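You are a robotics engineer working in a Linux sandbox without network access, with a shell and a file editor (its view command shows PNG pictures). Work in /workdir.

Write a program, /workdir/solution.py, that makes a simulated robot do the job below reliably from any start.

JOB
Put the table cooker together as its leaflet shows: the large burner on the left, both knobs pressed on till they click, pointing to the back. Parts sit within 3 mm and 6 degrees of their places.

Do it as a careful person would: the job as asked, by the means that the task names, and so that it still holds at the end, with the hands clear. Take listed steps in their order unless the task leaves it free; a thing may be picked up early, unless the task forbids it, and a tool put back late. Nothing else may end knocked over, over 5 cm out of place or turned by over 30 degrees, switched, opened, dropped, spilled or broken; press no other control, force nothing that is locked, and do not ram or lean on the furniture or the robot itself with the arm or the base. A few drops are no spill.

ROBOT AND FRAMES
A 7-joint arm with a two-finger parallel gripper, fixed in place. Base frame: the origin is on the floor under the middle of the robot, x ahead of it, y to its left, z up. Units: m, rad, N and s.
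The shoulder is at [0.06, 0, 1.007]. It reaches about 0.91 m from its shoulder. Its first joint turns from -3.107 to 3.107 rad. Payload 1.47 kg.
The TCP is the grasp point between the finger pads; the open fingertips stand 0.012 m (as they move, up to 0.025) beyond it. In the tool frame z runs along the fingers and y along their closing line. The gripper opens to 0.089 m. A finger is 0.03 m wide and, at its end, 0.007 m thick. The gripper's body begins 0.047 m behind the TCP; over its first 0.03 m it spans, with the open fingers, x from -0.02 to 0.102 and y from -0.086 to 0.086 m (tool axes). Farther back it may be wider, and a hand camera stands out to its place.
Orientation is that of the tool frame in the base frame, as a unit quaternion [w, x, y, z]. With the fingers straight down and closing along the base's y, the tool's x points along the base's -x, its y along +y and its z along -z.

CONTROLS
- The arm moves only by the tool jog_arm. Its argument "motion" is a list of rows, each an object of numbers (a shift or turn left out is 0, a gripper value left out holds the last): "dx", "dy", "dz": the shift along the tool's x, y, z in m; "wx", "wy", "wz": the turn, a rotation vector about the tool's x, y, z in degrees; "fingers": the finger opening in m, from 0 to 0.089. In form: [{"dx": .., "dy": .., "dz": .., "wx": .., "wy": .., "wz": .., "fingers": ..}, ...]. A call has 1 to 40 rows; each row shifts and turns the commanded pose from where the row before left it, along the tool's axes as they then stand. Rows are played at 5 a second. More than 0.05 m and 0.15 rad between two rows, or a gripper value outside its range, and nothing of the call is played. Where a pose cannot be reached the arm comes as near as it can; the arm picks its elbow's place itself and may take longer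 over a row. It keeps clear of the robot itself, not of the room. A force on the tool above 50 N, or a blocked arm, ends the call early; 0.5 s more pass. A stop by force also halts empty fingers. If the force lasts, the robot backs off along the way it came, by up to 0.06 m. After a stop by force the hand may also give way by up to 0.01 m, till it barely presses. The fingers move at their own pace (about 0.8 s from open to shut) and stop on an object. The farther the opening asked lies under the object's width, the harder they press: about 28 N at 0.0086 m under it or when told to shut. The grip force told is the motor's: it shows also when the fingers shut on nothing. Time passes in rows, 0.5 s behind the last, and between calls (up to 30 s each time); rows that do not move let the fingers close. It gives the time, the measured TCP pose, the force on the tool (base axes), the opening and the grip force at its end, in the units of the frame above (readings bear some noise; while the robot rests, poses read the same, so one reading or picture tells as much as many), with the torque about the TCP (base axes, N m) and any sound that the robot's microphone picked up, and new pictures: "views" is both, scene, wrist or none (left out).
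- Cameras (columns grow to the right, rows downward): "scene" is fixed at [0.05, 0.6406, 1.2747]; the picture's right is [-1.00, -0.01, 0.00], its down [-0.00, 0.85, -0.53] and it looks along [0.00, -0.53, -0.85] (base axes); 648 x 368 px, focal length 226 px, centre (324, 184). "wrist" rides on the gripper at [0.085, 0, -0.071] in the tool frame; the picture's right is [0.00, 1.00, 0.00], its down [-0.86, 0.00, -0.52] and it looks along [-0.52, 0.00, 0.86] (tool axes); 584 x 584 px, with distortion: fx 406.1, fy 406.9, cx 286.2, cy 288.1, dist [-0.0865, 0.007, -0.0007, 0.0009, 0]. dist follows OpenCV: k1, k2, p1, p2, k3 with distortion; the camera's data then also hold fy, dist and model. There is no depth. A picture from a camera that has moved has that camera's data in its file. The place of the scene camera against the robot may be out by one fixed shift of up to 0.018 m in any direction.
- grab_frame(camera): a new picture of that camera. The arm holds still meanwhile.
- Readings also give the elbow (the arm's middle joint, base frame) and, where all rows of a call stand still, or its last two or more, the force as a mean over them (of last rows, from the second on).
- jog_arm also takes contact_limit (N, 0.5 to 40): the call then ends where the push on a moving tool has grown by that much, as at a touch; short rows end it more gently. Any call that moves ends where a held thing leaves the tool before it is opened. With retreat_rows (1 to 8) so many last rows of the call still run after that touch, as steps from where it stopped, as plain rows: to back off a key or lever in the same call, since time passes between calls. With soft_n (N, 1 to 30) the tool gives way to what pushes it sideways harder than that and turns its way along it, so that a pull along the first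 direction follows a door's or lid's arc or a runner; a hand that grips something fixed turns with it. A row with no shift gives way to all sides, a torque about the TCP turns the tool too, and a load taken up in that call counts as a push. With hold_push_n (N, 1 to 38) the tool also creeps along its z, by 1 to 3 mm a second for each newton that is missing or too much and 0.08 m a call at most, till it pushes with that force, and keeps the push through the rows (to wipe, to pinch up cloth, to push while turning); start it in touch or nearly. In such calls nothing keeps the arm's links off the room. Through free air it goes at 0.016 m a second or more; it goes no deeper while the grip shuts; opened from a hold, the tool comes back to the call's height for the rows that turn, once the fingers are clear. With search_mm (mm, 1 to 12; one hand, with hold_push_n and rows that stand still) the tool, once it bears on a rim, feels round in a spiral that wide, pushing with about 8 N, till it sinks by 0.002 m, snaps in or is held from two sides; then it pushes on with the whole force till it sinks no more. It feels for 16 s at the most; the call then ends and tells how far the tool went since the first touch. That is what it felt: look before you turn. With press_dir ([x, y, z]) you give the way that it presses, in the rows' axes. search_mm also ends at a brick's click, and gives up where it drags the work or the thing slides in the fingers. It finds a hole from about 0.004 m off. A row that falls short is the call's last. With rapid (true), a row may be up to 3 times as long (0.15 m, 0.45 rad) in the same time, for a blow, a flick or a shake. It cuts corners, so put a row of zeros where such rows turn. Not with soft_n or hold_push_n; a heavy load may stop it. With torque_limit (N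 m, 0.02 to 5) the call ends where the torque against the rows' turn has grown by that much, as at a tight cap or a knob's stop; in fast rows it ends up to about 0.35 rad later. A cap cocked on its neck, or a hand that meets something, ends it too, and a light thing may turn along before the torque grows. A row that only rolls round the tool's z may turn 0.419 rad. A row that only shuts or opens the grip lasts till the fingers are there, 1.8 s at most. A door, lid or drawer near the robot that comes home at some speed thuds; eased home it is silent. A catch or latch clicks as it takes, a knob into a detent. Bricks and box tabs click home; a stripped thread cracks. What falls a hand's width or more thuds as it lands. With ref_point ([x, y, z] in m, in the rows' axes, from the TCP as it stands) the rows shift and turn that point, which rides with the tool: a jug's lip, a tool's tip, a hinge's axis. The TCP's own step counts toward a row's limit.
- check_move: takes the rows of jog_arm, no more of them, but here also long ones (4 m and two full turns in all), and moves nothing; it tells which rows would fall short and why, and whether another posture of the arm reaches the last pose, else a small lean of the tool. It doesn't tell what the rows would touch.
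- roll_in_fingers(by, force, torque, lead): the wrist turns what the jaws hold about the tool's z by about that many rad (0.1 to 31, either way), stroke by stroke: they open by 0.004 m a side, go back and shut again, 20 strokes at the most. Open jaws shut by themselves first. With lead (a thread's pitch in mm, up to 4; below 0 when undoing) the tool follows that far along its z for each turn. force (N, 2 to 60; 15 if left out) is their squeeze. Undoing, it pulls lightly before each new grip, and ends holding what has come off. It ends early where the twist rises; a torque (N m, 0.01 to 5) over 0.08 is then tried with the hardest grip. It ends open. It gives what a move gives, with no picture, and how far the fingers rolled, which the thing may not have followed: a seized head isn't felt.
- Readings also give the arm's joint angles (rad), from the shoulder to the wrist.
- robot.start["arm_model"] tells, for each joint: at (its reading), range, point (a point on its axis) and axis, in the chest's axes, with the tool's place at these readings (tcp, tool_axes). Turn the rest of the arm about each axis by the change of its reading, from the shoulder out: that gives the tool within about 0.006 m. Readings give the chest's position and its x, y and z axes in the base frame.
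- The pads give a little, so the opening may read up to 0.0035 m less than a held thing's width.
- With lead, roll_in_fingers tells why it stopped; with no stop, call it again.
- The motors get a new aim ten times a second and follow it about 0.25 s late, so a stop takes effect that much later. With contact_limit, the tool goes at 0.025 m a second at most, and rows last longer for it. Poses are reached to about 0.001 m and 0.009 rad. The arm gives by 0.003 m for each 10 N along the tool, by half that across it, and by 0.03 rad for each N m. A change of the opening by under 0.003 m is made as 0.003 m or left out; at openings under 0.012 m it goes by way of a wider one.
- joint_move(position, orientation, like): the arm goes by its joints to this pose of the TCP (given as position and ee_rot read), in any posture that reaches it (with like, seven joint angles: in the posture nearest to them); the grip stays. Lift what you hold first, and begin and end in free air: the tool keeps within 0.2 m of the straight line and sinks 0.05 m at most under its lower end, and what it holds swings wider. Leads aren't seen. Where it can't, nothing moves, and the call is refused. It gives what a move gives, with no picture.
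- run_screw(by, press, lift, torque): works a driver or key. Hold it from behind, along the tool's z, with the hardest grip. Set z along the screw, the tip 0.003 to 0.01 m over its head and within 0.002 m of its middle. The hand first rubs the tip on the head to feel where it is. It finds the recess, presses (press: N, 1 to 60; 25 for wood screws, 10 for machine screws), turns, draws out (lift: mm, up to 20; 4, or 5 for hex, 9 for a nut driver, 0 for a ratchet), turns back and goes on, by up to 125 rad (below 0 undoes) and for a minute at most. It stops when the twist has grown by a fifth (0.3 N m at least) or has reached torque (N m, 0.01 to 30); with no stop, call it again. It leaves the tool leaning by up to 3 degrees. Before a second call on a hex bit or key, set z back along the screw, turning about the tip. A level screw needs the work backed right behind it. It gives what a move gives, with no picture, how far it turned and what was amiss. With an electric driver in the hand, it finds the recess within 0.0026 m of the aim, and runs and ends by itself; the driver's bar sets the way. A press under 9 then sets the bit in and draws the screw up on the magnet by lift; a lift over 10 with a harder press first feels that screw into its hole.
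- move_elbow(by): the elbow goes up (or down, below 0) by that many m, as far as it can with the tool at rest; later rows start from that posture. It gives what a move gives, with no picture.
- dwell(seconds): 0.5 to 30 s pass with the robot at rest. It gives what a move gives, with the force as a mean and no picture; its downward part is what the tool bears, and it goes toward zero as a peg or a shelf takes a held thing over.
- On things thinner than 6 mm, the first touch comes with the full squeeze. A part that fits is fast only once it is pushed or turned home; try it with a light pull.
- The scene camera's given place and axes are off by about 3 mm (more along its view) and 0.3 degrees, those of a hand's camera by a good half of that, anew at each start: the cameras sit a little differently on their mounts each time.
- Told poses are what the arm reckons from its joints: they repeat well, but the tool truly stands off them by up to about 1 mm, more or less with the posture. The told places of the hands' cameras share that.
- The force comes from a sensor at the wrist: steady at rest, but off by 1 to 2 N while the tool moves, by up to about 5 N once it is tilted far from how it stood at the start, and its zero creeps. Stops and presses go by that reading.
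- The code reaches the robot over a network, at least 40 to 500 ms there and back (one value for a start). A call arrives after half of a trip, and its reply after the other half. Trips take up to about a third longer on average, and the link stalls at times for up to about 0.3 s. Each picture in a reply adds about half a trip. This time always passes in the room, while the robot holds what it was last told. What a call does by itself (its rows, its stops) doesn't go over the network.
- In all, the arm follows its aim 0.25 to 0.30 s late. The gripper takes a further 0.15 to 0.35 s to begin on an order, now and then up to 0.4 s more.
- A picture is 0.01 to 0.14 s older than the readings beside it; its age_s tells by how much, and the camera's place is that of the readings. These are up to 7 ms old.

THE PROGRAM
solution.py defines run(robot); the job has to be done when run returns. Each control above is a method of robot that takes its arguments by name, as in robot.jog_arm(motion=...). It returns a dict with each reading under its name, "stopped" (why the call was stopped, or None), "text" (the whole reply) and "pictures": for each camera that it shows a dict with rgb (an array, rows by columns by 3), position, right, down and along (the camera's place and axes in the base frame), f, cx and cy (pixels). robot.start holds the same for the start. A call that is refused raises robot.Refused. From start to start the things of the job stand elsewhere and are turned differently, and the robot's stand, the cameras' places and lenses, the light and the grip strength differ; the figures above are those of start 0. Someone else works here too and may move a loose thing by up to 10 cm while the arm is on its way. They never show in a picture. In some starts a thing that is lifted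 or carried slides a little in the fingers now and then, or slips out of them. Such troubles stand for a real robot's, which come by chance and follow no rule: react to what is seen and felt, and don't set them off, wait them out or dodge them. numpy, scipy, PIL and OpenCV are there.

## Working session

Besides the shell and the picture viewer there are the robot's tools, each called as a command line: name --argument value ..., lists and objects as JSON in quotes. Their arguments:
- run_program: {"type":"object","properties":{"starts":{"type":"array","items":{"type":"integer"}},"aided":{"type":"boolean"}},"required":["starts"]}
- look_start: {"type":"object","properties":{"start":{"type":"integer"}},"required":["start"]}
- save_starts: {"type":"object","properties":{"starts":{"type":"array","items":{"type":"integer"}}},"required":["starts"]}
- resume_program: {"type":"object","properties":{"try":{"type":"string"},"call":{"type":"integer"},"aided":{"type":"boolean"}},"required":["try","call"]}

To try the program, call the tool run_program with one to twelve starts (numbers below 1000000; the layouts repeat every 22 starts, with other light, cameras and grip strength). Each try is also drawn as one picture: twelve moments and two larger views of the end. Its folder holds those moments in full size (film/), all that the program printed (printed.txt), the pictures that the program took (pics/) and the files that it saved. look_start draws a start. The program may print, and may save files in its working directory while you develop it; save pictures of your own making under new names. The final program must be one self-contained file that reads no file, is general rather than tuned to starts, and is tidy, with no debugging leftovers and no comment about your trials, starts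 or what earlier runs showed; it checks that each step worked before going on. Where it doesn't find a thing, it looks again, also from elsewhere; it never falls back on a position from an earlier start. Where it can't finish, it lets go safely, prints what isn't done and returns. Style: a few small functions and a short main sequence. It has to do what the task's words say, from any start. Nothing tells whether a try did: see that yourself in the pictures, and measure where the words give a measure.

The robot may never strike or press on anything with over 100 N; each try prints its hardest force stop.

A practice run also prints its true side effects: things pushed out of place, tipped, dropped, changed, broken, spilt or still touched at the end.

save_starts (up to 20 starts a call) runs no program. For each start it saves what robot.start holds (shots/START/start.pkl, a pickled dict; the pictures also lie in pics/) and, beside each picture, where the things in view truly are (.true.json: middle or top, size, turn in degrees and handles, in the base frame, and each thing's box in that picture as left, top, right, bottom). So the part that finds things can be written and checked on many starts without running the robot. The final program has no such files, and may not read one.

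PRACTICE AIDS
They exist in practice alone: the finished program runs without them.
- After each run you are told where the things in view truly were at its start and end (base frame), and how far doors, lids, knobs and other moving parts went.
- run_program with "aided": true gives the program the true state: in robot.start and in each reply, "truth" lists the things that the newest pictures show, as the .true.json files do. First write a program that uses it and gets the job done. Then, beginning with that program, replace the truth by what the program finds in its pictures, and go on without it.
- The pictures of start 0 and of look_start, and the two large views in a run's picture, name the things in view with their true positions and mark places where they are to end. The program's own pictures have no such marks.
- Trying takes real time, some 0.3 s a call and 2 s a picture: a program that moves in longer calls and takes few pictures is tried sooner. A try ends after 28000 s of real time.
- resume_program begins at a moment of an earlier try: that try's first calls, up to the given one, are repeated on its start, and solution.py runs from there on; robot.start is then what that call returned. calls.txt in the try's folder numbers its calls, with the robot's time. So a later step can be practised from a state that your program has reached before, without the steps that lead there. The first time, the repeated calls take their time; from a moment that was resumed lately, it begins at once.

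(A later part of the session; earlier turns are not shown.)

run_program --starts '[2,10,12,20,11,5,6,7,8,13,14]' --aided true

```text
start 2: the program ran to its end; ended at 798 s after 409 calls; force stops 0; side effects: none; picture: runs/013_start2/film.png
truly, at the start (base frame, m): drip dish middle [0.178, 0.694, 0.758], turned 33.0 degrees; large burner base middle [0.281, 0.557, 0.773], turned 7.0 degrees; large flame ring middle [0.582, 0.139, 0.757], turned -161.0 degrees; large burner cap middle [0.515, 0.193, 0.758], turned -146.0 degrees; pan support middle [0.39, 0.723, 0.781], turned -40.0 degrees; knob bezel middle [0.365, 0.41, 0.756], turned -49.0 degrees; drip dish middle [0.751, 0.014, 0.757], turned 36.0 degrees; small burner base middle [0.845, 0.026, 0.76], turned 13.0 degrees; small flame ring middle [0.197, 0.519, 0.752], turned 64.0 degrees; small burner cap middle [0.337, 0.485, 0.758], turned 50.0 degrees; pan support middle [0.818, 0.274, 0.775], turned 132.0 degrees; knob bezel middle [0.486, 0.269, 0.756], turned -49.0 degrees; gas knob middle [0.357, 0.33, 0.759], turned -157.0 degrees; gas knob middle [0.446, 0.315, 0.765], turned -14.0 degrees
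truly, at the end (base frame, m): drip dish middle [0.513, 0.541, 0.824], turned -2.0 degrees; large burner base middle [0.512, 0.541, 0.84], turned -2.0 degrees; large flame ring middle [0.513, 0.541, 0.849], turned -109.0 degrees; large burner cap middle [0.512, 0.542, 0.86], turned -134.0 degrees; pan support middle [0.513, 0.542, 0.847], turned -49.0 degrees; knob bezel middle [0.474, 0.433, 0.822], turned -63.0 degrees; drip dish middle [0.639, 0.395, 0.824], turned 61.0 degrees; small burner base middle [0.639, 0.394, 0.84], turned -153.0 degrees; small flame ring middle [0.639, 0.394, 0.849], turned 32.0 degrees; small burner cap middle [0.639, 0.395, 0.86], turned 31.0 degrees; pan support middle [0.639, 0.395, 0.847], turned 131.0 degrees; knob bezel middle [0.526, 0.373, 0.822], turned -14.0 degrees; gas knob middle [0.526, 0.373, 0.839], turned -49.0 degrees; gas knob middle [0.474, 0.434, 0.839], turned -49.0 degrees; table cooker body middle [0.567, 0.46, 0.793], turned -49.0 degrees; cooker parts board middle [0.521, 0.421, 0.746], turned -49.0 degrees
END seated 14 fails 0 searches 0

start 10: the program ran to its end; ended at 710 s after 366 calls; force stops 0; side effects: none; picture: runs/013_start10/film.png
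truly, at the start (base frame, m): drip dish middle [0.175, 0.694, 0.757], turned 27.0 degrees; large burner base middle [0.331, 0.573, 0.773], turned -49.0 degrees; large flame ring middle [0.593, 0.092, 0.757], turned 4.0 degrees; large burner cap middle [0.575, 0.201, 0.758], turned 101.0 degrees; pan support middle [0.369, 0.786, 0.775], turned 161.0 degrees; knob bezel middle [0.385, 0.391, 0.756], turned -49.0 degrees; drip dish middle [0.738, -0.025, 0.758], turned -142.0 degrees; small burner base middle [0.7, 0.165, 0.773], turned 171.0 degrees; small flame ring middle [0.282, 0.523, 0.757], turned -115.0 degrees; small burner cap middle [0.334, 0.449, 0.758], turned -49.0 degrees; pan support middle [0.858, 0.237, 0.781], turned 17.0 degrees; knob bezel middle [0.508, 0.252, 0.756], turned -49.0 degrees; gas knob middle [0.425, 0.345, 0.765], turned -84.0 degrees; gas knob middle [0.467, 0.297, 0.765], turned -14.0 degrees
truly, at the end (base frame, m): drip dish middle [0.531, 0.524, 0.824], turned 9.0 degrees; large burner base middle [0.53, 0.524, 0.84], turned -74.0 degrees; large flame ring middle [0.531, 0.525, 0.849], turned 39.0 degrees; large burner cap middle [0.53, 0.525, 0.86], turned 126.0 degrees; pan support middle [0.53, 0.525, 0.847], turned -138.0 degrees; knob bezel middle [0.494, 0.416, 0.822], turned -91.0 degrees; drip dish middle [0.658, 0.38, 0.824], turned -115.0 degrees; small burner base middle [0.659, 0.379, 0.84], turned -178.0 degrees; small flame ring middle [0.659, 0.379, 0.849], turned -160.0 degrees; small burner cap middle [0.659, 0.38, 0.86], turned -75.0 degrees; pan support middle [0.658, 0.38, 0.847], turned 42.0 degrees; knob bezel middle [0.547, 0.357, 0.822], turned -6.0 degrees; gas knob middle [0.494, 0.416, 0.839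], turned -49.0 degrees; gas knob middle [0.547, 0.356, 0.839], turned -49.0 degrees; table cooker body middle [0.586, 0.444, 0.793], turned -49.0 degrees; cooker parts board middle [0.54, 0.404, 0.746], turned -49.0 degrees
END seated 14 fails 0 searches 1

start 12: the program ran to its end; ended at 719 s after 360 calls; force stops 0; side effects: none; picture: runs/013_start12/film.png
truly, at the start (base frame, m): drip dish middle [0.087, 0.684, 0.758], turned 78.0 degrees; large burner base middle [0.232, 0.589, 0.773], turned -46.0 degrees; large flame ring middle [0.584, 0.199, 0.757], turned -137.0 degrees; large burner cap middle [0.465, 0.207, 0.758], turned 127.0 degrees; pan support middle [0.252, 0.748, 0.781], turned 49.0 degrees; knob bezel middle [0.295, 0.41, 0.756], turned -46.0 degrees; drip dish middle [0.711, 0.023, 0.754], turned -95.0 degrees; small burner base middle [0.628, 0.134, 0.773], turned 145.0 degrees; small flame ring middle [0.166, 0.551, 0.757], turned -75.0 degrees; small burner cap middle [0.187, 0.442, 0.753], turned -20.0 degrees; pan support middle [0.751, 0.281, 0.781], turned -19.0 degrees; knob bezel middle [0.425, 0.277, 0.756], turned -46.0 degrees; gas knob middle [0.338, 0.367, 0.765], turned -81.0 degrees; gas knob middle [0.382, 0.321, 0.765], turned -11.0 degrees
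truly, at the end (base frame, m): drip dish middle [0.434, 0.55, 0.824], turned 47.0 degrees; large burner base middle [0.434, 0.551, 0.84], turned -61.0 degrees; large flame ring middle [0.435, 0.551, 0.849], turned -97.0 degrees; large burner cap middle [0.434, 0.551, 0.86], turned -174.0 degrees; pan support middle [0.434, 0.551, 0.847], turned 44.0 degrees; knob bezel middle [0.402, 0.441, 0.822], turned -83.0 degrees; drip dish middle [0.569, 0.412, 0.824], turned -66.0 degrees; small burner base middle [0.568, 0.412, 0.84], turned 179.0 degrees; small flame ring middle [0.569, 0.412, 0.849], turned -102.0 degrees; small burner cap middle [0.569, 0.412, 0.86], turned -23.0 degrees; pan support middle [0.569, 0.411, 0.847], turned -46.0 degrees; knob bezel middle [0.457, 0.384, 0.822], turned -2.0 degrees; gas knob middle [0.402, 0.441, 0.839], turned -46.0 degrees; gas knob middle [0.458, 0.383, 0.839], turned -45.0 degrees; table cooker body middle [0.493, 0.473, 0.793], turned -46.0 degrees; cooker parts board middle [0.449, 0.431, 0.746], turned -46.0 degrees
END seated 14 fails 0 searches 1

start 20: the program ran to its end; ended at 750 s after 367 calls; force stops 0; side effects: none; picture: runs/013_start20/film.png
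truly, at the start (base frame, m): drip dish middle [0.213, 0.554, 0.758], turned 3.0 degrees; large burner base middle [0.392, 0.488, 0.773], turned -51.0 degrees; large flame ring middle [0.668, 0.003, 0.757], turned -42.0 degrees; large burner cap middle [0.623, 0.085, 0.758], turned 127.0 degrees; pan support middle [0.333, 0.668, 0.775], turned -51.0 degrees; knob bezel middle [0.438, 0.304, 0.756], turned -51.0 degrees; drip dish middle [0.766, -0.151, 0.755], turned -70.0 degrees; small burner base middle [0.726, 0.076, 0.773], turned -51.0 degrees; small flame ring middle [0.3, 0.391, 0.753], turned 108.0 degrees; small burner cap middle [0.506, 0.535, 0.758], turned 115.0 degrees; pan support middle [0.891, 0.177, 0.775], turned 136.0 degrees; knob bezel middle [0.555, 0.159, 0.756], turned -51.0 degrees; gas knob middle [0.477, 0.256, 0.765], turned -86.0 degrees; gas knob middle [0.517, 0.207, 0.765], turned -16.0 degrees; table cooker body middle [0.641, 0.348, 0.793], turned -51.0 degrees
truly, at the end (base frame, m): drip dish middle [0.589, 0.431, 0.824], turned -18.0 degrees; large burner base middle [0.589, 0.431, 0.84], turned -74.0 degrees; large flame ring middle [0.589, 0.431, 0.849], turned 3.0 degrees; large burner cap middle [0.588, 0.431, 0.86], turned 162.0 degrees; pan support middle [0.588, 0.431, 0.847], turned -51.0 degrees; knob bezel middle [0.548, 0.324, 0.822], turned -94.0 degrees; drip dish middle [0.712, 0.281, 0.824], turned -45.0 degrees; small burner base middle [0.711, 0.281, 0.84], turned -32.0 degrees; small flame ring middle [0.711, 0.281, 0.849], turned 63.0 degrees; small burner cap middle [0.712, 0.281, 0.86], turned 164.0 degrees; pan support middle [0.711, 0.28, 0.847], turned 129.0 degrees; knob bezel middle [0.599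, 0.262, 0.822], turned -20.0 degrees; gas knob middle [0.548, 0.324, 0.839], turned -50.0 degrees; gas knob middle [0.598, 0.262, 0.839], turned -50.0 degrees; table cooker body middle [0.641, 0.348, 0.793], turned -51.0 degrees; cooker parts board middle [0.594, 0.31, 0.746], turned -51.0 degrees
END seated 14 fails 1 searches 1

start 11: the program ran to its end; ended at 900 s after 425 calls; force stops 0; side effects: none; picture: runs/013_start11/film.png
truly, at the start (base frame, m): drip dish middle [0.233, 0.536, 0.758], turned -162.0 degrees; large burner base middle [0.343, 0.478, 0.773], turned -125.0 degrees; large flame ring middle [0.585, -0.022, 0.757], turned 53.0 degrees; large burner cap middle [0.555, 0.06, 0.758], turned -159.0 degrees; pan support middle [0.357, 0.677, 0.775], turned 115.0 degrees; knob bezel middle [0.345, 0.262, 0.752], turned 134.0 degrees; drip dish middle [0.693, -0.148, 0.758], turned -8.0 degrees; small burner base middle [0.852, -0.116, 0.76], turned 108.0 degrees; small flame ring middle [0.292, 0.407, 0.757], turned -52.0 degrees; small burner cap middle [0.31, 0.342, 0.758], turned -120.0 degrees; pan support middle [0.806, 0.054, 0.781], turned -139.0 degrees; knob bezel middle [0.518, 0.13, 0.756], turned -52.0 degrees; gas knob middle [0.397, 0.192, 0.759], turned 137.0 degrees; gas knob middle [0.48, 0.178, 0.765], turned -17.0 degrees; table cooker body middle [0.606, 0.318, 0.793], turned -52.0 degrees; cooker parts board middle [0.558, 0.281, 0.746], turned -52.0 degrees
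truly, at the end (base frame, m): drip dish middle [0.555, 0.402, 0.824], turned 161.0 degrees; large burner base middle [0.555, 0.401, 0.84], turned -147.0 degrees; large flame ring middle [0.555, 0.401, 0.849], turned 111.0 degrees; large burner cap middle [0.554, 0.401, 0.86], turned -105.0 degrees; pan support middle [0.555, 0.401, 0.847], turned 128.0 degrees; knob bezel middle [0.563, 0.233, 0.822], turned 143.0 degrees; drip dish middle [0.675, 0.25, 0.824], turned 43.0 degrees; small burner base middle [0.675, 0.25, 0.84], turned -111.0 degrees; small flame ring middle [0.675, 0.25, 0.849], turned -95.0 degrees; small burner cap middle [0.676, 0.25, 0.86], turned -144.0 degrees; pan support middle [0.675, 0.249, 0.847], turned -142.0 degrees; knob bezel middle [0.513, 0.296, 0.822], turned -5.0 degrees; gas knob middle [0.562, 0.233, 0.839], turned -51.0 degrees; gas knob middle [0.512, 0.295, 0.839], turned -51.0 degrees; table cooker body middle [0.606, 0.318, 0.793], turned -52.0 degrees; cooker parts board middle [0.558, 0.281, 0.746], turned -52.0 degrees
END seated 14 fails 0 searches 1

start 5: the program crashed; ended at 306 s after 138 calls; force stops 0; side effects: none; picture: runs/013_start5/film.png
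truly, at the start (base frame, m): drip dish middle [0.396, 0.464, 0.758], turned -120.0 degrees; large burner base middle [0.6, 0.322, 0.773], turned 118.0 degrees; large flame ring middle [0.477, -0.217, 0.757], turned -85.0 degrees; large burner cap middle [0.474, -0.122, 0.758], turned -85.0 degrees; pan support middle [0.61, 0.496, 0.775], turned -159.0 degrees; knob bezel middle [0.451, 0.14, 0.756], turned -85.0 degrees; drip dish middle [0.539, -0.36, 0.758], turned 6.0 degrees; small burner base middle [0.562, -0.264, 0.773], turned 77.0 degrees; small flame ring middle [0.401, 0.31, 0.757], turned -147.0 degrees; small burner cap middle [0.45, 0.235, 0.758], turned 61.0 degrees; pan support middle [0.685, -0.249, 0.781], turned 100.0 degrees; knob bezel middle [0.467, -0.045, 0.756], turned -85.0 degrees; gas knob middle [0.457, 0.08, 0.765], turned -120.0 degrees; gas knob middle [0.462, 0.016, 0.765], turned -50.0 degrees; table cooker body middle [0.644, 0.063, 0.793], turned -85.0 degrees; cooker parts board middle [0.584, 0.058, 0.746], turned -85.0 degrees
truly, at the end (base frame, m): drip dish middle [0.648, 0.16, 0.824], turned -166.0 degrees; large burner base middle [0.647, 0.161, 0.84], turned 100.0 degrees; large flame ring middle [0.477, -0.217, 0.757], turned -85.0 degrees; large burner cap middle [0.474, -0.122, 0.758], turned -85.0 degrees; pan support middle [0.61, 0.496, 0.775], turned -159.0 degrees; knob bezel middle [0.451, 0.14, 0.756], turned -85.0 degrees; drip dish middle [0.665, -0.032, 0.824], turned 20.0 degrees; small burner base middle [0.562, -0.264, 0.773], turned 77.0 degrees; small flame ring middle [0.401, 0.31, 0.757], turned -147.0 degrees; small burner cap middle [0.45, 0.235, 0.758], turned 61.0 degrees; pan support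 middle [0.685, -0.249, 0.781], turned 100.0 degrees; knob bezel middle [0.467, -0.045, 0.756], turned -85.0 degrees; gas knob middle [0.457, 0.08, 0.765], turned -120.0 degrees; gas knob middle [0.462, 0.016, 0.765], turned -50.0 degrees; table cooker body middle [0.644, 0.063, 0.793], turned -85.0 degrees; cooker parts board middle [0.584, 0.058, 0.746], turned -85.0 degrees
END seated 2 fails 1 searches 0
Traceback (most recent call last):
  File "solution.py", line 1211, in run
    try: _run(robot)
         ~~~~^^^^^^^
  File "solution.py", line 1121, in run
    job.install(part, place)
    ~~~~~~~~~~~^^^^^^^^^^^^^
  File "solution.py", line 1250, in install
    try: _install(self, part, place)
         ~~~~~~~~^^^^^^^^^^^^^^^^^^^
  File "solution.py", line 1142, in g
    try: r = f(*a, **k)
             ~^^^^^^^^^
  File "solution.py", line 1094, in install
    move = self.choose(*self.locate(part, seat), seat, min(attempt, 3))
                        ~~~~~~~~~~~^^^^^^^^^^^^
  File "solution.py", line 958, in locate
    found = self.examine(lead)
  File "solution.py", line 1142, in g
    try: r = f(*a, **k)
             ~^^^^^^^^^
  File "solution.py", line 948, in examine
    return thing, clutter_in(views, thing.centre, self.cooker, self.wood, but=thing)
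                  ~~~~~~~~~~^^^^^^^^^^^^^^^^^^^^^^^^^^^^^^^^^^^^^^^^^^^^^^^^^^^^^^^^
  File "solution.py", line 728, in clutter_in
    masks = colours(view.sample(view.project(points)), wood)
                    ~~~~~~~~~~~^^^^^^^^^^^^^^^^^^^^^^
  File "solution.py", line 437, in sample
    return cv2.remap(self.rgb, u, v, cv2.INTER_LINEAR, borderMode=cv2.BORDER_REPLICATE)
           ~~~~~~~~~^^^^^^^^^^^^^^^^^^^^^^^^^^^^^^^^^^^^^^^^^^^^^^^^^^^^^^^^^^^^^^^^^^^
cv2.error: OpenCV(4.12.0) /io/opencv/modules/imgproc/src/imgwarp.cpp:1703: error: (-215:Assertion failed) !_map1.empty() in function 'remap'

start 6: the program ran to its end; ended at 1187 s after 584 calls; force stops 0; side effects: none; picture: runs/013_start6/film.png
truly, at the start (base frame, m): drip dish middle [0.43, 0.489, 0.758], turned -72.0 degrees; large burner base middle [0.496, 0.346, 0.773], turned -85.0 degrees; large flame ring middle [0.453, -0.189, 0.757], turned -85.0 degrees; large burner cap middle [0.451, -0.094, 0.758], turned -85.0 degrees; pan support middle [0.598, 0.485, 0.781], turned 86.0 degrees; knob bezel middle [0.43, 0.169, 0.756], turned -85.0 degrees; drip dish middle [0.482, -0.364, 0.758], turned 41.0 degrees; small burner base middle [0.529, -0.19, 0.773], turned -26.0 degrees; small flame ring middle [0.413, 0.37, 0.757], turned 145.0 degrees; small burner cap middle [0.445, 0.263, 0.758], turned 46.0 degrees; pan support middle [0.718, -0.32, 0.775], turned -93.0 degrees; knob bezel middle [0.445, -0.017, 0.756], turned -85.0 degrees; gas knob middle [0.435, 0.108, 0.765], turned -120.0 degrees; gas knob middle [0.44, 0.044, 0.765], turned -50.0 degrees; table cooker body middle [0.622, 0.09, 0.793], turned -85.0 degrees; cooker parts board middle [0.562, 0.086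, 0.746], turned -85.0 degrees
truly, at the end (base frame, m): drip dish middle [0.627, 0.188, 0.824], turned -108.0 degrees; large burner base middle [0.626, 0.188, 0.84], turned -77.0 degrees; large flame ring middle [0.626, 0.189, 0.849], turned 20.0 degrees; large burner cap middle [0.626, 0.189, 0.86], turned 16.0 degrees; pan support middle [0.627, 0.188, 0.847], turned 95.0 degrees; knob bezel middle [0.481, 0.147, 0.756], turned -104.0 degrees; drip dish middle [0.642, -0.004, 0.824], turned 36.0 degrees; small burner base middle [0.442, -0.152, 0.772], turned 93.0 degrees; small flame ring middle [0.413, 0.37, 0.757], turned 145.0 degrees; small burner cap middle [0.446, 0.263, 0.758], turned 46.0 degrees; pan support middle [0.642, -0.005, 0.847], turned -176.0 degrees; knob bezel middle [0.445, -0.017, 0.756], turned -85.0 degrees; gas knob middle [0.532, 0.123, 0.839], turned -85.0 degrees; gas knob middle [0.538, 0.044, 0.839], turned -85.0 degrees; table cooker body middle [0.622, 0.09, 0.793], turned -85.0 degrees; cooker parts board middle [0.562, 0.086, 0.746], turned -85.0 degrees
GIVEUP no loose small burner base was found
GIVEUP the knob bezel lies where it can't be taken
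GIVEUP the knob bezel lies where it can't be taken
END seated 9 fails 17 searches 0

start 7: the program ran to its end; ended at 1494 s after 723 calls; force stops 0; side effects: none; picture: runs/013_start7/film.png
truly, at the start (base frame, m): drip dish middle [-0.003, 0.624, 0.758], turned -41.0 degrees; large burner base middle [0.181, 0.566, 0.773], turned -38.0 degrees; large flame ring middle [0.548, 0.131, 0.757], turned -1.0 degrees; large burner cap middle [0.473, 0.234, 0.758], turned -38.0 degrees; pan support middle [0.245, 0.717, 0.781], turned 16.0 degrees; knob bezel middle [0.266, 0.397, 0.756], turned -38.0 degrees; drip dish middle [0.703, 0.084, 0.758], turned -129.0 degrees; small burner base middle [0.65, 0.195, 0.773], turned 107.0 degrees; small flame ring middle [0.081, 0.571, 0.757], turned 153.0 degrees; small burner cap middle [0.17, 0.437, 0.758], turned 5.0 degrees; pan support middle [0.802, 0.269, 0.781], turned 57.0 degrees; knob bezel middle [0.571, 0.247, 0.756], turned -165.0 degrees; gas knob middle [0.314, 0.359, 0.765], turned -73.0 degrees; gas knob middle [0.364, 0.319, 0.765], turned -3.0 degrees; table cooker body middle [0.454, 0.485, 0.793], turned -38.0 degrees; cooker parts board middle [0.417, 0.437, 0.746], turned -38.0 degrees
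truly, at the end (base frame, m): drip dish middle [0.385, 0.555, 0.824], turned -79.0 degrees; large burner base middle [0.386, 0.554, 0.84], turned -31.0 degrees; large flame ring middle [0.386, 0.554, 0.849], turned 42.0 degrees; large burner cap middle [0.385, 0.555, 0.86], turned -26.0 degrees; pan support middle [0.386, 0.554, 0.847], turned 52.0 degrees; knob bezel middle [0.369, 0.441, 0.822], turned -134.0 degrees; drip dish middle [0.538, 0.435, 0.824], turned -91.0 degrees; small burner base middle [0.538, 0.434, 0.84], turned 166.0 degrees; small flame ring middle [0.538, 0.435, 0.849], turned 107.0 degrees; small burner cap middle [0.537, 0.434, 0.86], turned -10.0 degrees; pan support middle [0.537, 0.434, 0.847], turned 52.0 degrees; knob bezel middle [0.471, 0.362, 0.822], turned -115.0 degrees; gas knob middle [0.369, 0.441, 0.839], turned -38.0 degrees; gas knob middle [0.431, 0.391, 0.839], turned -38.0 degrees; table cooker body middle [0.454, 0.485, 0.793], turned -38.0 degrees; cooker parts board middle [0.417, 0.437, 0.746], turned -38.0 degrees
GIVEUP no loose knob bezel was found
END seated 13 fails 19 searches 1

start 8: the program crashed; ended at 258 s after 135 calls; force stops 0; side effects: none; picture: runs/013_start8/film.png
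truly, at the start (base frame, m): drip dish middle [0.421, 0.465, 0.758], turned -174.0 degrees; large burner base middle [0.528, 0.345, 0.773], turned -87.0 degrees; large flame ring middle [0.516, -0.286, 0.757], turned -33.0 degrees; large burner cap middle [0.43, -0.164, 0.756], turned 33.0 degrees; pan support middle [0.699, 0.482, 0.775], turned 145.0 degrees; knob bezel middle [0.458, 0.168, 0.756], turned -87.0 degrees; drip dish middle [0.524, -0.411, 0.753], turned -88.0 degrees; small burner base middle [0.612, -0.194, 0.773], turned -96.0 degrees; small flame ring middle [0.521, 0.414, 0.757], turned 26.0 degrees; small burner cap middle [0.397, 0.266, 0.753], turned 129.0 degrees; pan support middle [0.703, -0.326, 0.781], turned -10.0 degrees; knob bezel middle [0.469, -0.017, 0.756], turned -87.0 degrees; gas knob middle [0.462, 0.107, 0.765], turned -122.0 degrees; gas knob middle [0.466, 0.043, 0.765], turned -52.0 degrees; table cooker body middle [0.649, 0.086, 0.793], turned -87.0 degrees; cooker parts board middle [0.589, 0.083, 0.746], turned -87.0 degrees
truly, at the end (base frame, m): drip dish middle [0.655, 0.184, 0.824], turned 154.0 degrees; large burner base middle [0.637, 0.212, 0.842], turned -108.0 degrees; large flame ring middle [0.516, -0.286, 0.757], turned -33.0 degrees; large burner cap middle [0.43, -0.164, 0.756], turned 33.0 degrees; pan support middle [0.699, 0.482, 0.775], turned 145.0 degrees; knob bezel middle [0.458, 0.168, 0.756], turned -87.0 degrees; drip dish middle [0.667, -0.011, 0.824], turned -9.0 degrees; small burner base middle [0.611, -0.194, 0.773], turned -96.0 degrees; small flame ring middle [0.521, 0.414, 0.757], turned 26.0 degrees; small burner cap middle [0.397, 0.266, 0.753], turned 129.0 degrees;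 pan support middle [0.703, -0.326, 0.781], turned -10.0 degrees; knob bezel middle [0.469, -0.017, 0.756], turned -87.0 degrees; gas knob middle [0.462, 0.107, 0.765], turned -122.0 degrees; gas knob middle [0.466, 0.043, 0.765], turned -52.0 degrees; table cooker body middle [0.649, 0.086, 0.793], turned -87.0 degrees; cooker parts board middle [0.589, 0.083, 0.746], turned -87.0 degrees
END seated 2 fails 1 searches 0
Traceback (most recent call last):
  File "solution.py", line 1211, in run
    try: _run(robot)
         ~~~~^^^^^^^
  File "solution.py", line 1121, in run
    job.install(part, place)
    ~~~~~~~~~~~^^^^^^^^^^^^^
  File "solution.py", line 1250, in install
    try: _install(self, part, place)
         ~~~~~~~~^^^^^^^^^^^^^^^^^^^
  File "solution.py", line 1142, in g
    try: r = f(*a, **k)
             ~^^^^^^^^^
  File "solution.py", line 1094, in install
    move = self.choose(*self.locate(part, seat), seat, min(attempt, 3))
                        ~~~~~~~~~~~^^^^^^^^^^^^
  File "solution.py", line 958, in locate
    found = self.examine(lead)
  File "solution.py", line 1142, in g
    try: r = f(*a, **k)
             ~^^^^^^^^^
  File "solution.py", line 948, in examine
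    return thing, clutter_in(views, thing.centre, self.cooker, self.wood, but=thing)
                  ~~~~~~~~~~^^^^^^^^^^^^^^^^^^^^^^^^^^^^^^^^^^^^^^^^^^^^^^^^^^^^^^^^
  File "solution.py", line 728, in clutter_in
    masks = colours(view.sample(view.project(points)), wood)
                    ~~~~~~~~~~~^^^^^^^^^^^^^^^^^^^^^^
  File "solution.py", line 437, in sample
    return cv2.remap(self.rgb, u, v, cv2.INTER_LINEAR, borderMode=cv2.BORDER_REPLICATE)
           ~~~~~~~~~^^^^^^^^^^^^^^^^^^^^^^^^^^^^^^^^^^^^^^^^^^^^^^^^^^^^^^^^^^^^^^^^^^^
cv2.error: OpenCV(4.12.0) /io/opencv/modules/imgproc/src/imgwarp.cpp:1703: error: (-215:Assertion failed) !_map1.empty() in function 'remap'

start 13: the program ran to its end; ended at 1389 s after 666 calls; force stops 0; side effects: ts knob0 on the floor; picture: runs/013_start13/film.png
truly, at the start (base frame, m): drip dish middle [0.143, 0.54, 0.758], turned 178.0 degrees; large burner base middle [0.316, 0.461, 0.773], turned -51.0 degrees; large flame ring middle [0.598, -0.008, 0.757], turned -107.0 degrees; large burner cap middle [0.55, 0.077, 0.758], turned 134.0 degrees; pan support middle [0.403, 0.596, 0.781], turned 160.0 degrees; knob bezel middle [0.361, 0.277, 0.756], turned -51.0 degrees; drip dish middle [0.71, -0.115, 0.758], turned -130.0 degrees; small burner base middle [0.648, 0.048, 0.773], turned -51.0 degrees; small flame ring middle [0.229, 0.415, 0.757], turned -147.0 degrees; small burner cap middle [0.29, 0.344, 0.758], turned 116.0 degrees; pan support middle [0.831, -0.007, 0.775], turned 44.0 degrees; knob bezel middle [0.478, 0.132, 0.756], turned -51.0 degrees; gas knob middle [0.399, 0.23, 0.765], turned -86.0 degrees; gas knob middle [0.44, 0.18, 0.765], turned -16.0 degrees
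truly, at the end (base frame, m): drip dish middle [0.513, 0.404, 0.824], turned 143.0 degrees; large burner base middle [0.513, 0.403, 0.84], turned -27.0 degrees; large flame ring middle [0.513, 0.404, 0.849], turned -32.0 degrees; large burner cap middle [0.513, 0.404, 0.86], turned 179.0 degrees; pan support middle [0.513, 0.404, 0.847], turned 129.0 degrees; knob bezel middle [0.471, 0.297, 0.822], turned -100.0 degrees; drip dish middle [0.634, 0.252, 0.824], turned -100.0 degrees; small burner base middle [0.634, 0.252, 0.84], turned -64.0 degrees; small flame ring middle [0.634, 0.253, 0.849], turned -178.0 degrees; small burner cap middle [0.634, 0.252, 0.86], turned 97.0 degrees; pan support middle [0.634, 0.253, 0.847], turned -52.0 degrees; knob bezel middle [0.522, 0.235, 0.822], turned -33.0 degrees; gas knob middle [0.471, 0.297, 0.839], turned -51.0 degrees; table cooker body middle [0.564, 0.321, 0.793], turned -51.0 degrees; cooker parts board middle [0.517, 0.283, 0.746], turned -51.0 degrees
GIVEUP no loose gas knob was found
END seated 13 fails 17 searches 0

start 14: the program ran to its end; ended at 3310 s after 1383 calls; force stops 0; side effects: none; picture: runs/013_start14/film.png
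truly, at the start (base frame, m): drip dish middle [0.448, 0.536, 0.758], turned 104.0 degrees; large burner base middle [0.562, 0.391, 0.773], turned -60.0 degrees; large flame ring middle [0.53, -0.152, 0.757], turned -28.0 degrees; large burner cap middle [0.524, -0.072, 0.758], turned -85.0 degrees; pan support middle [0.711, 0.443, 0.781], turned 112.0 degrees; knob bezel middle [0.465, 0.246, 0.756], turned -155.0 degrees; drip dish middle [0.563, -0.361, 0.756], turned 55.0 degrees; small burner base middle [0.573, -0.237, 0.773], turned 34.0 degrees; small flame ring middle [0.461, 0.433, 0.757], turned -121.0 degrees; small burner cap middle [0.526, 0.277, 0.758], turned -82.0 degrees; pan support middle [0.777, -0.21, 0.781], turned 18.0 degrees; knob bezel middle [0.517, 0.004, 0.756], turned -85.0 degrees; gas knob middle [0.505, 0.129, 0.765], turned -120.0 degrees; gas knob middle [0.511, 0.065, 0.765], turned -50.0 degrees
truly, at the end (base frame, m): drip dish middle [0.697, 0.212, 0.824], turned 59.0 degrees; large burner base middle [0.697, 0.213, 0.839], turned -122.0 degrees; large flame ring middle [0.528, -0.154, 0.757], turned -51.0 degrees; large burner cap middle [0.524, -0.072, 0.758], turned -85.0 degrees; pan support middle [0.696, 0.212, 0.847], turned 95.0 degrees; knob bezel middle [0.603, 0.147, 0.822], turned -142.0 degrees; drip dish middle [0.714, 0.019, 0.824], turned 21.0 degrees; small burner base middle [0.713, 0.019, 0.84], turned 85.0 degrees; small flame ring middle [0.712, 0.019, 0.849], turned -125.0 degrees; small burner cap middle [0.714, 0.019, 0.86], turned -140.0 degrees; pan support middle [0.714, 0.018, 0.847], turned -85.0 degrees; knob bezel middle [0.61, 0.066, 0.822], turned -14.0 degrees; gas knob middle [0.518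, 0.096, 0.764], turned 143.0 degrees; gas knob middle [0.555, 0.056, 0.765], turned -41.0 degrees; table cooker body middle [0.693, 0.115, 0.793], turned -85.0 degrees; cooker parts board middle [0.633, 0.109, 0.746], turned -85.0 degrees
GIVEUP the large flame ring would not go into its seat
GIVEUP the gas knob would not go into its seat
GIVEUP the gas knob would not go into its seat
END seated 10 fails 48 searches 33
```

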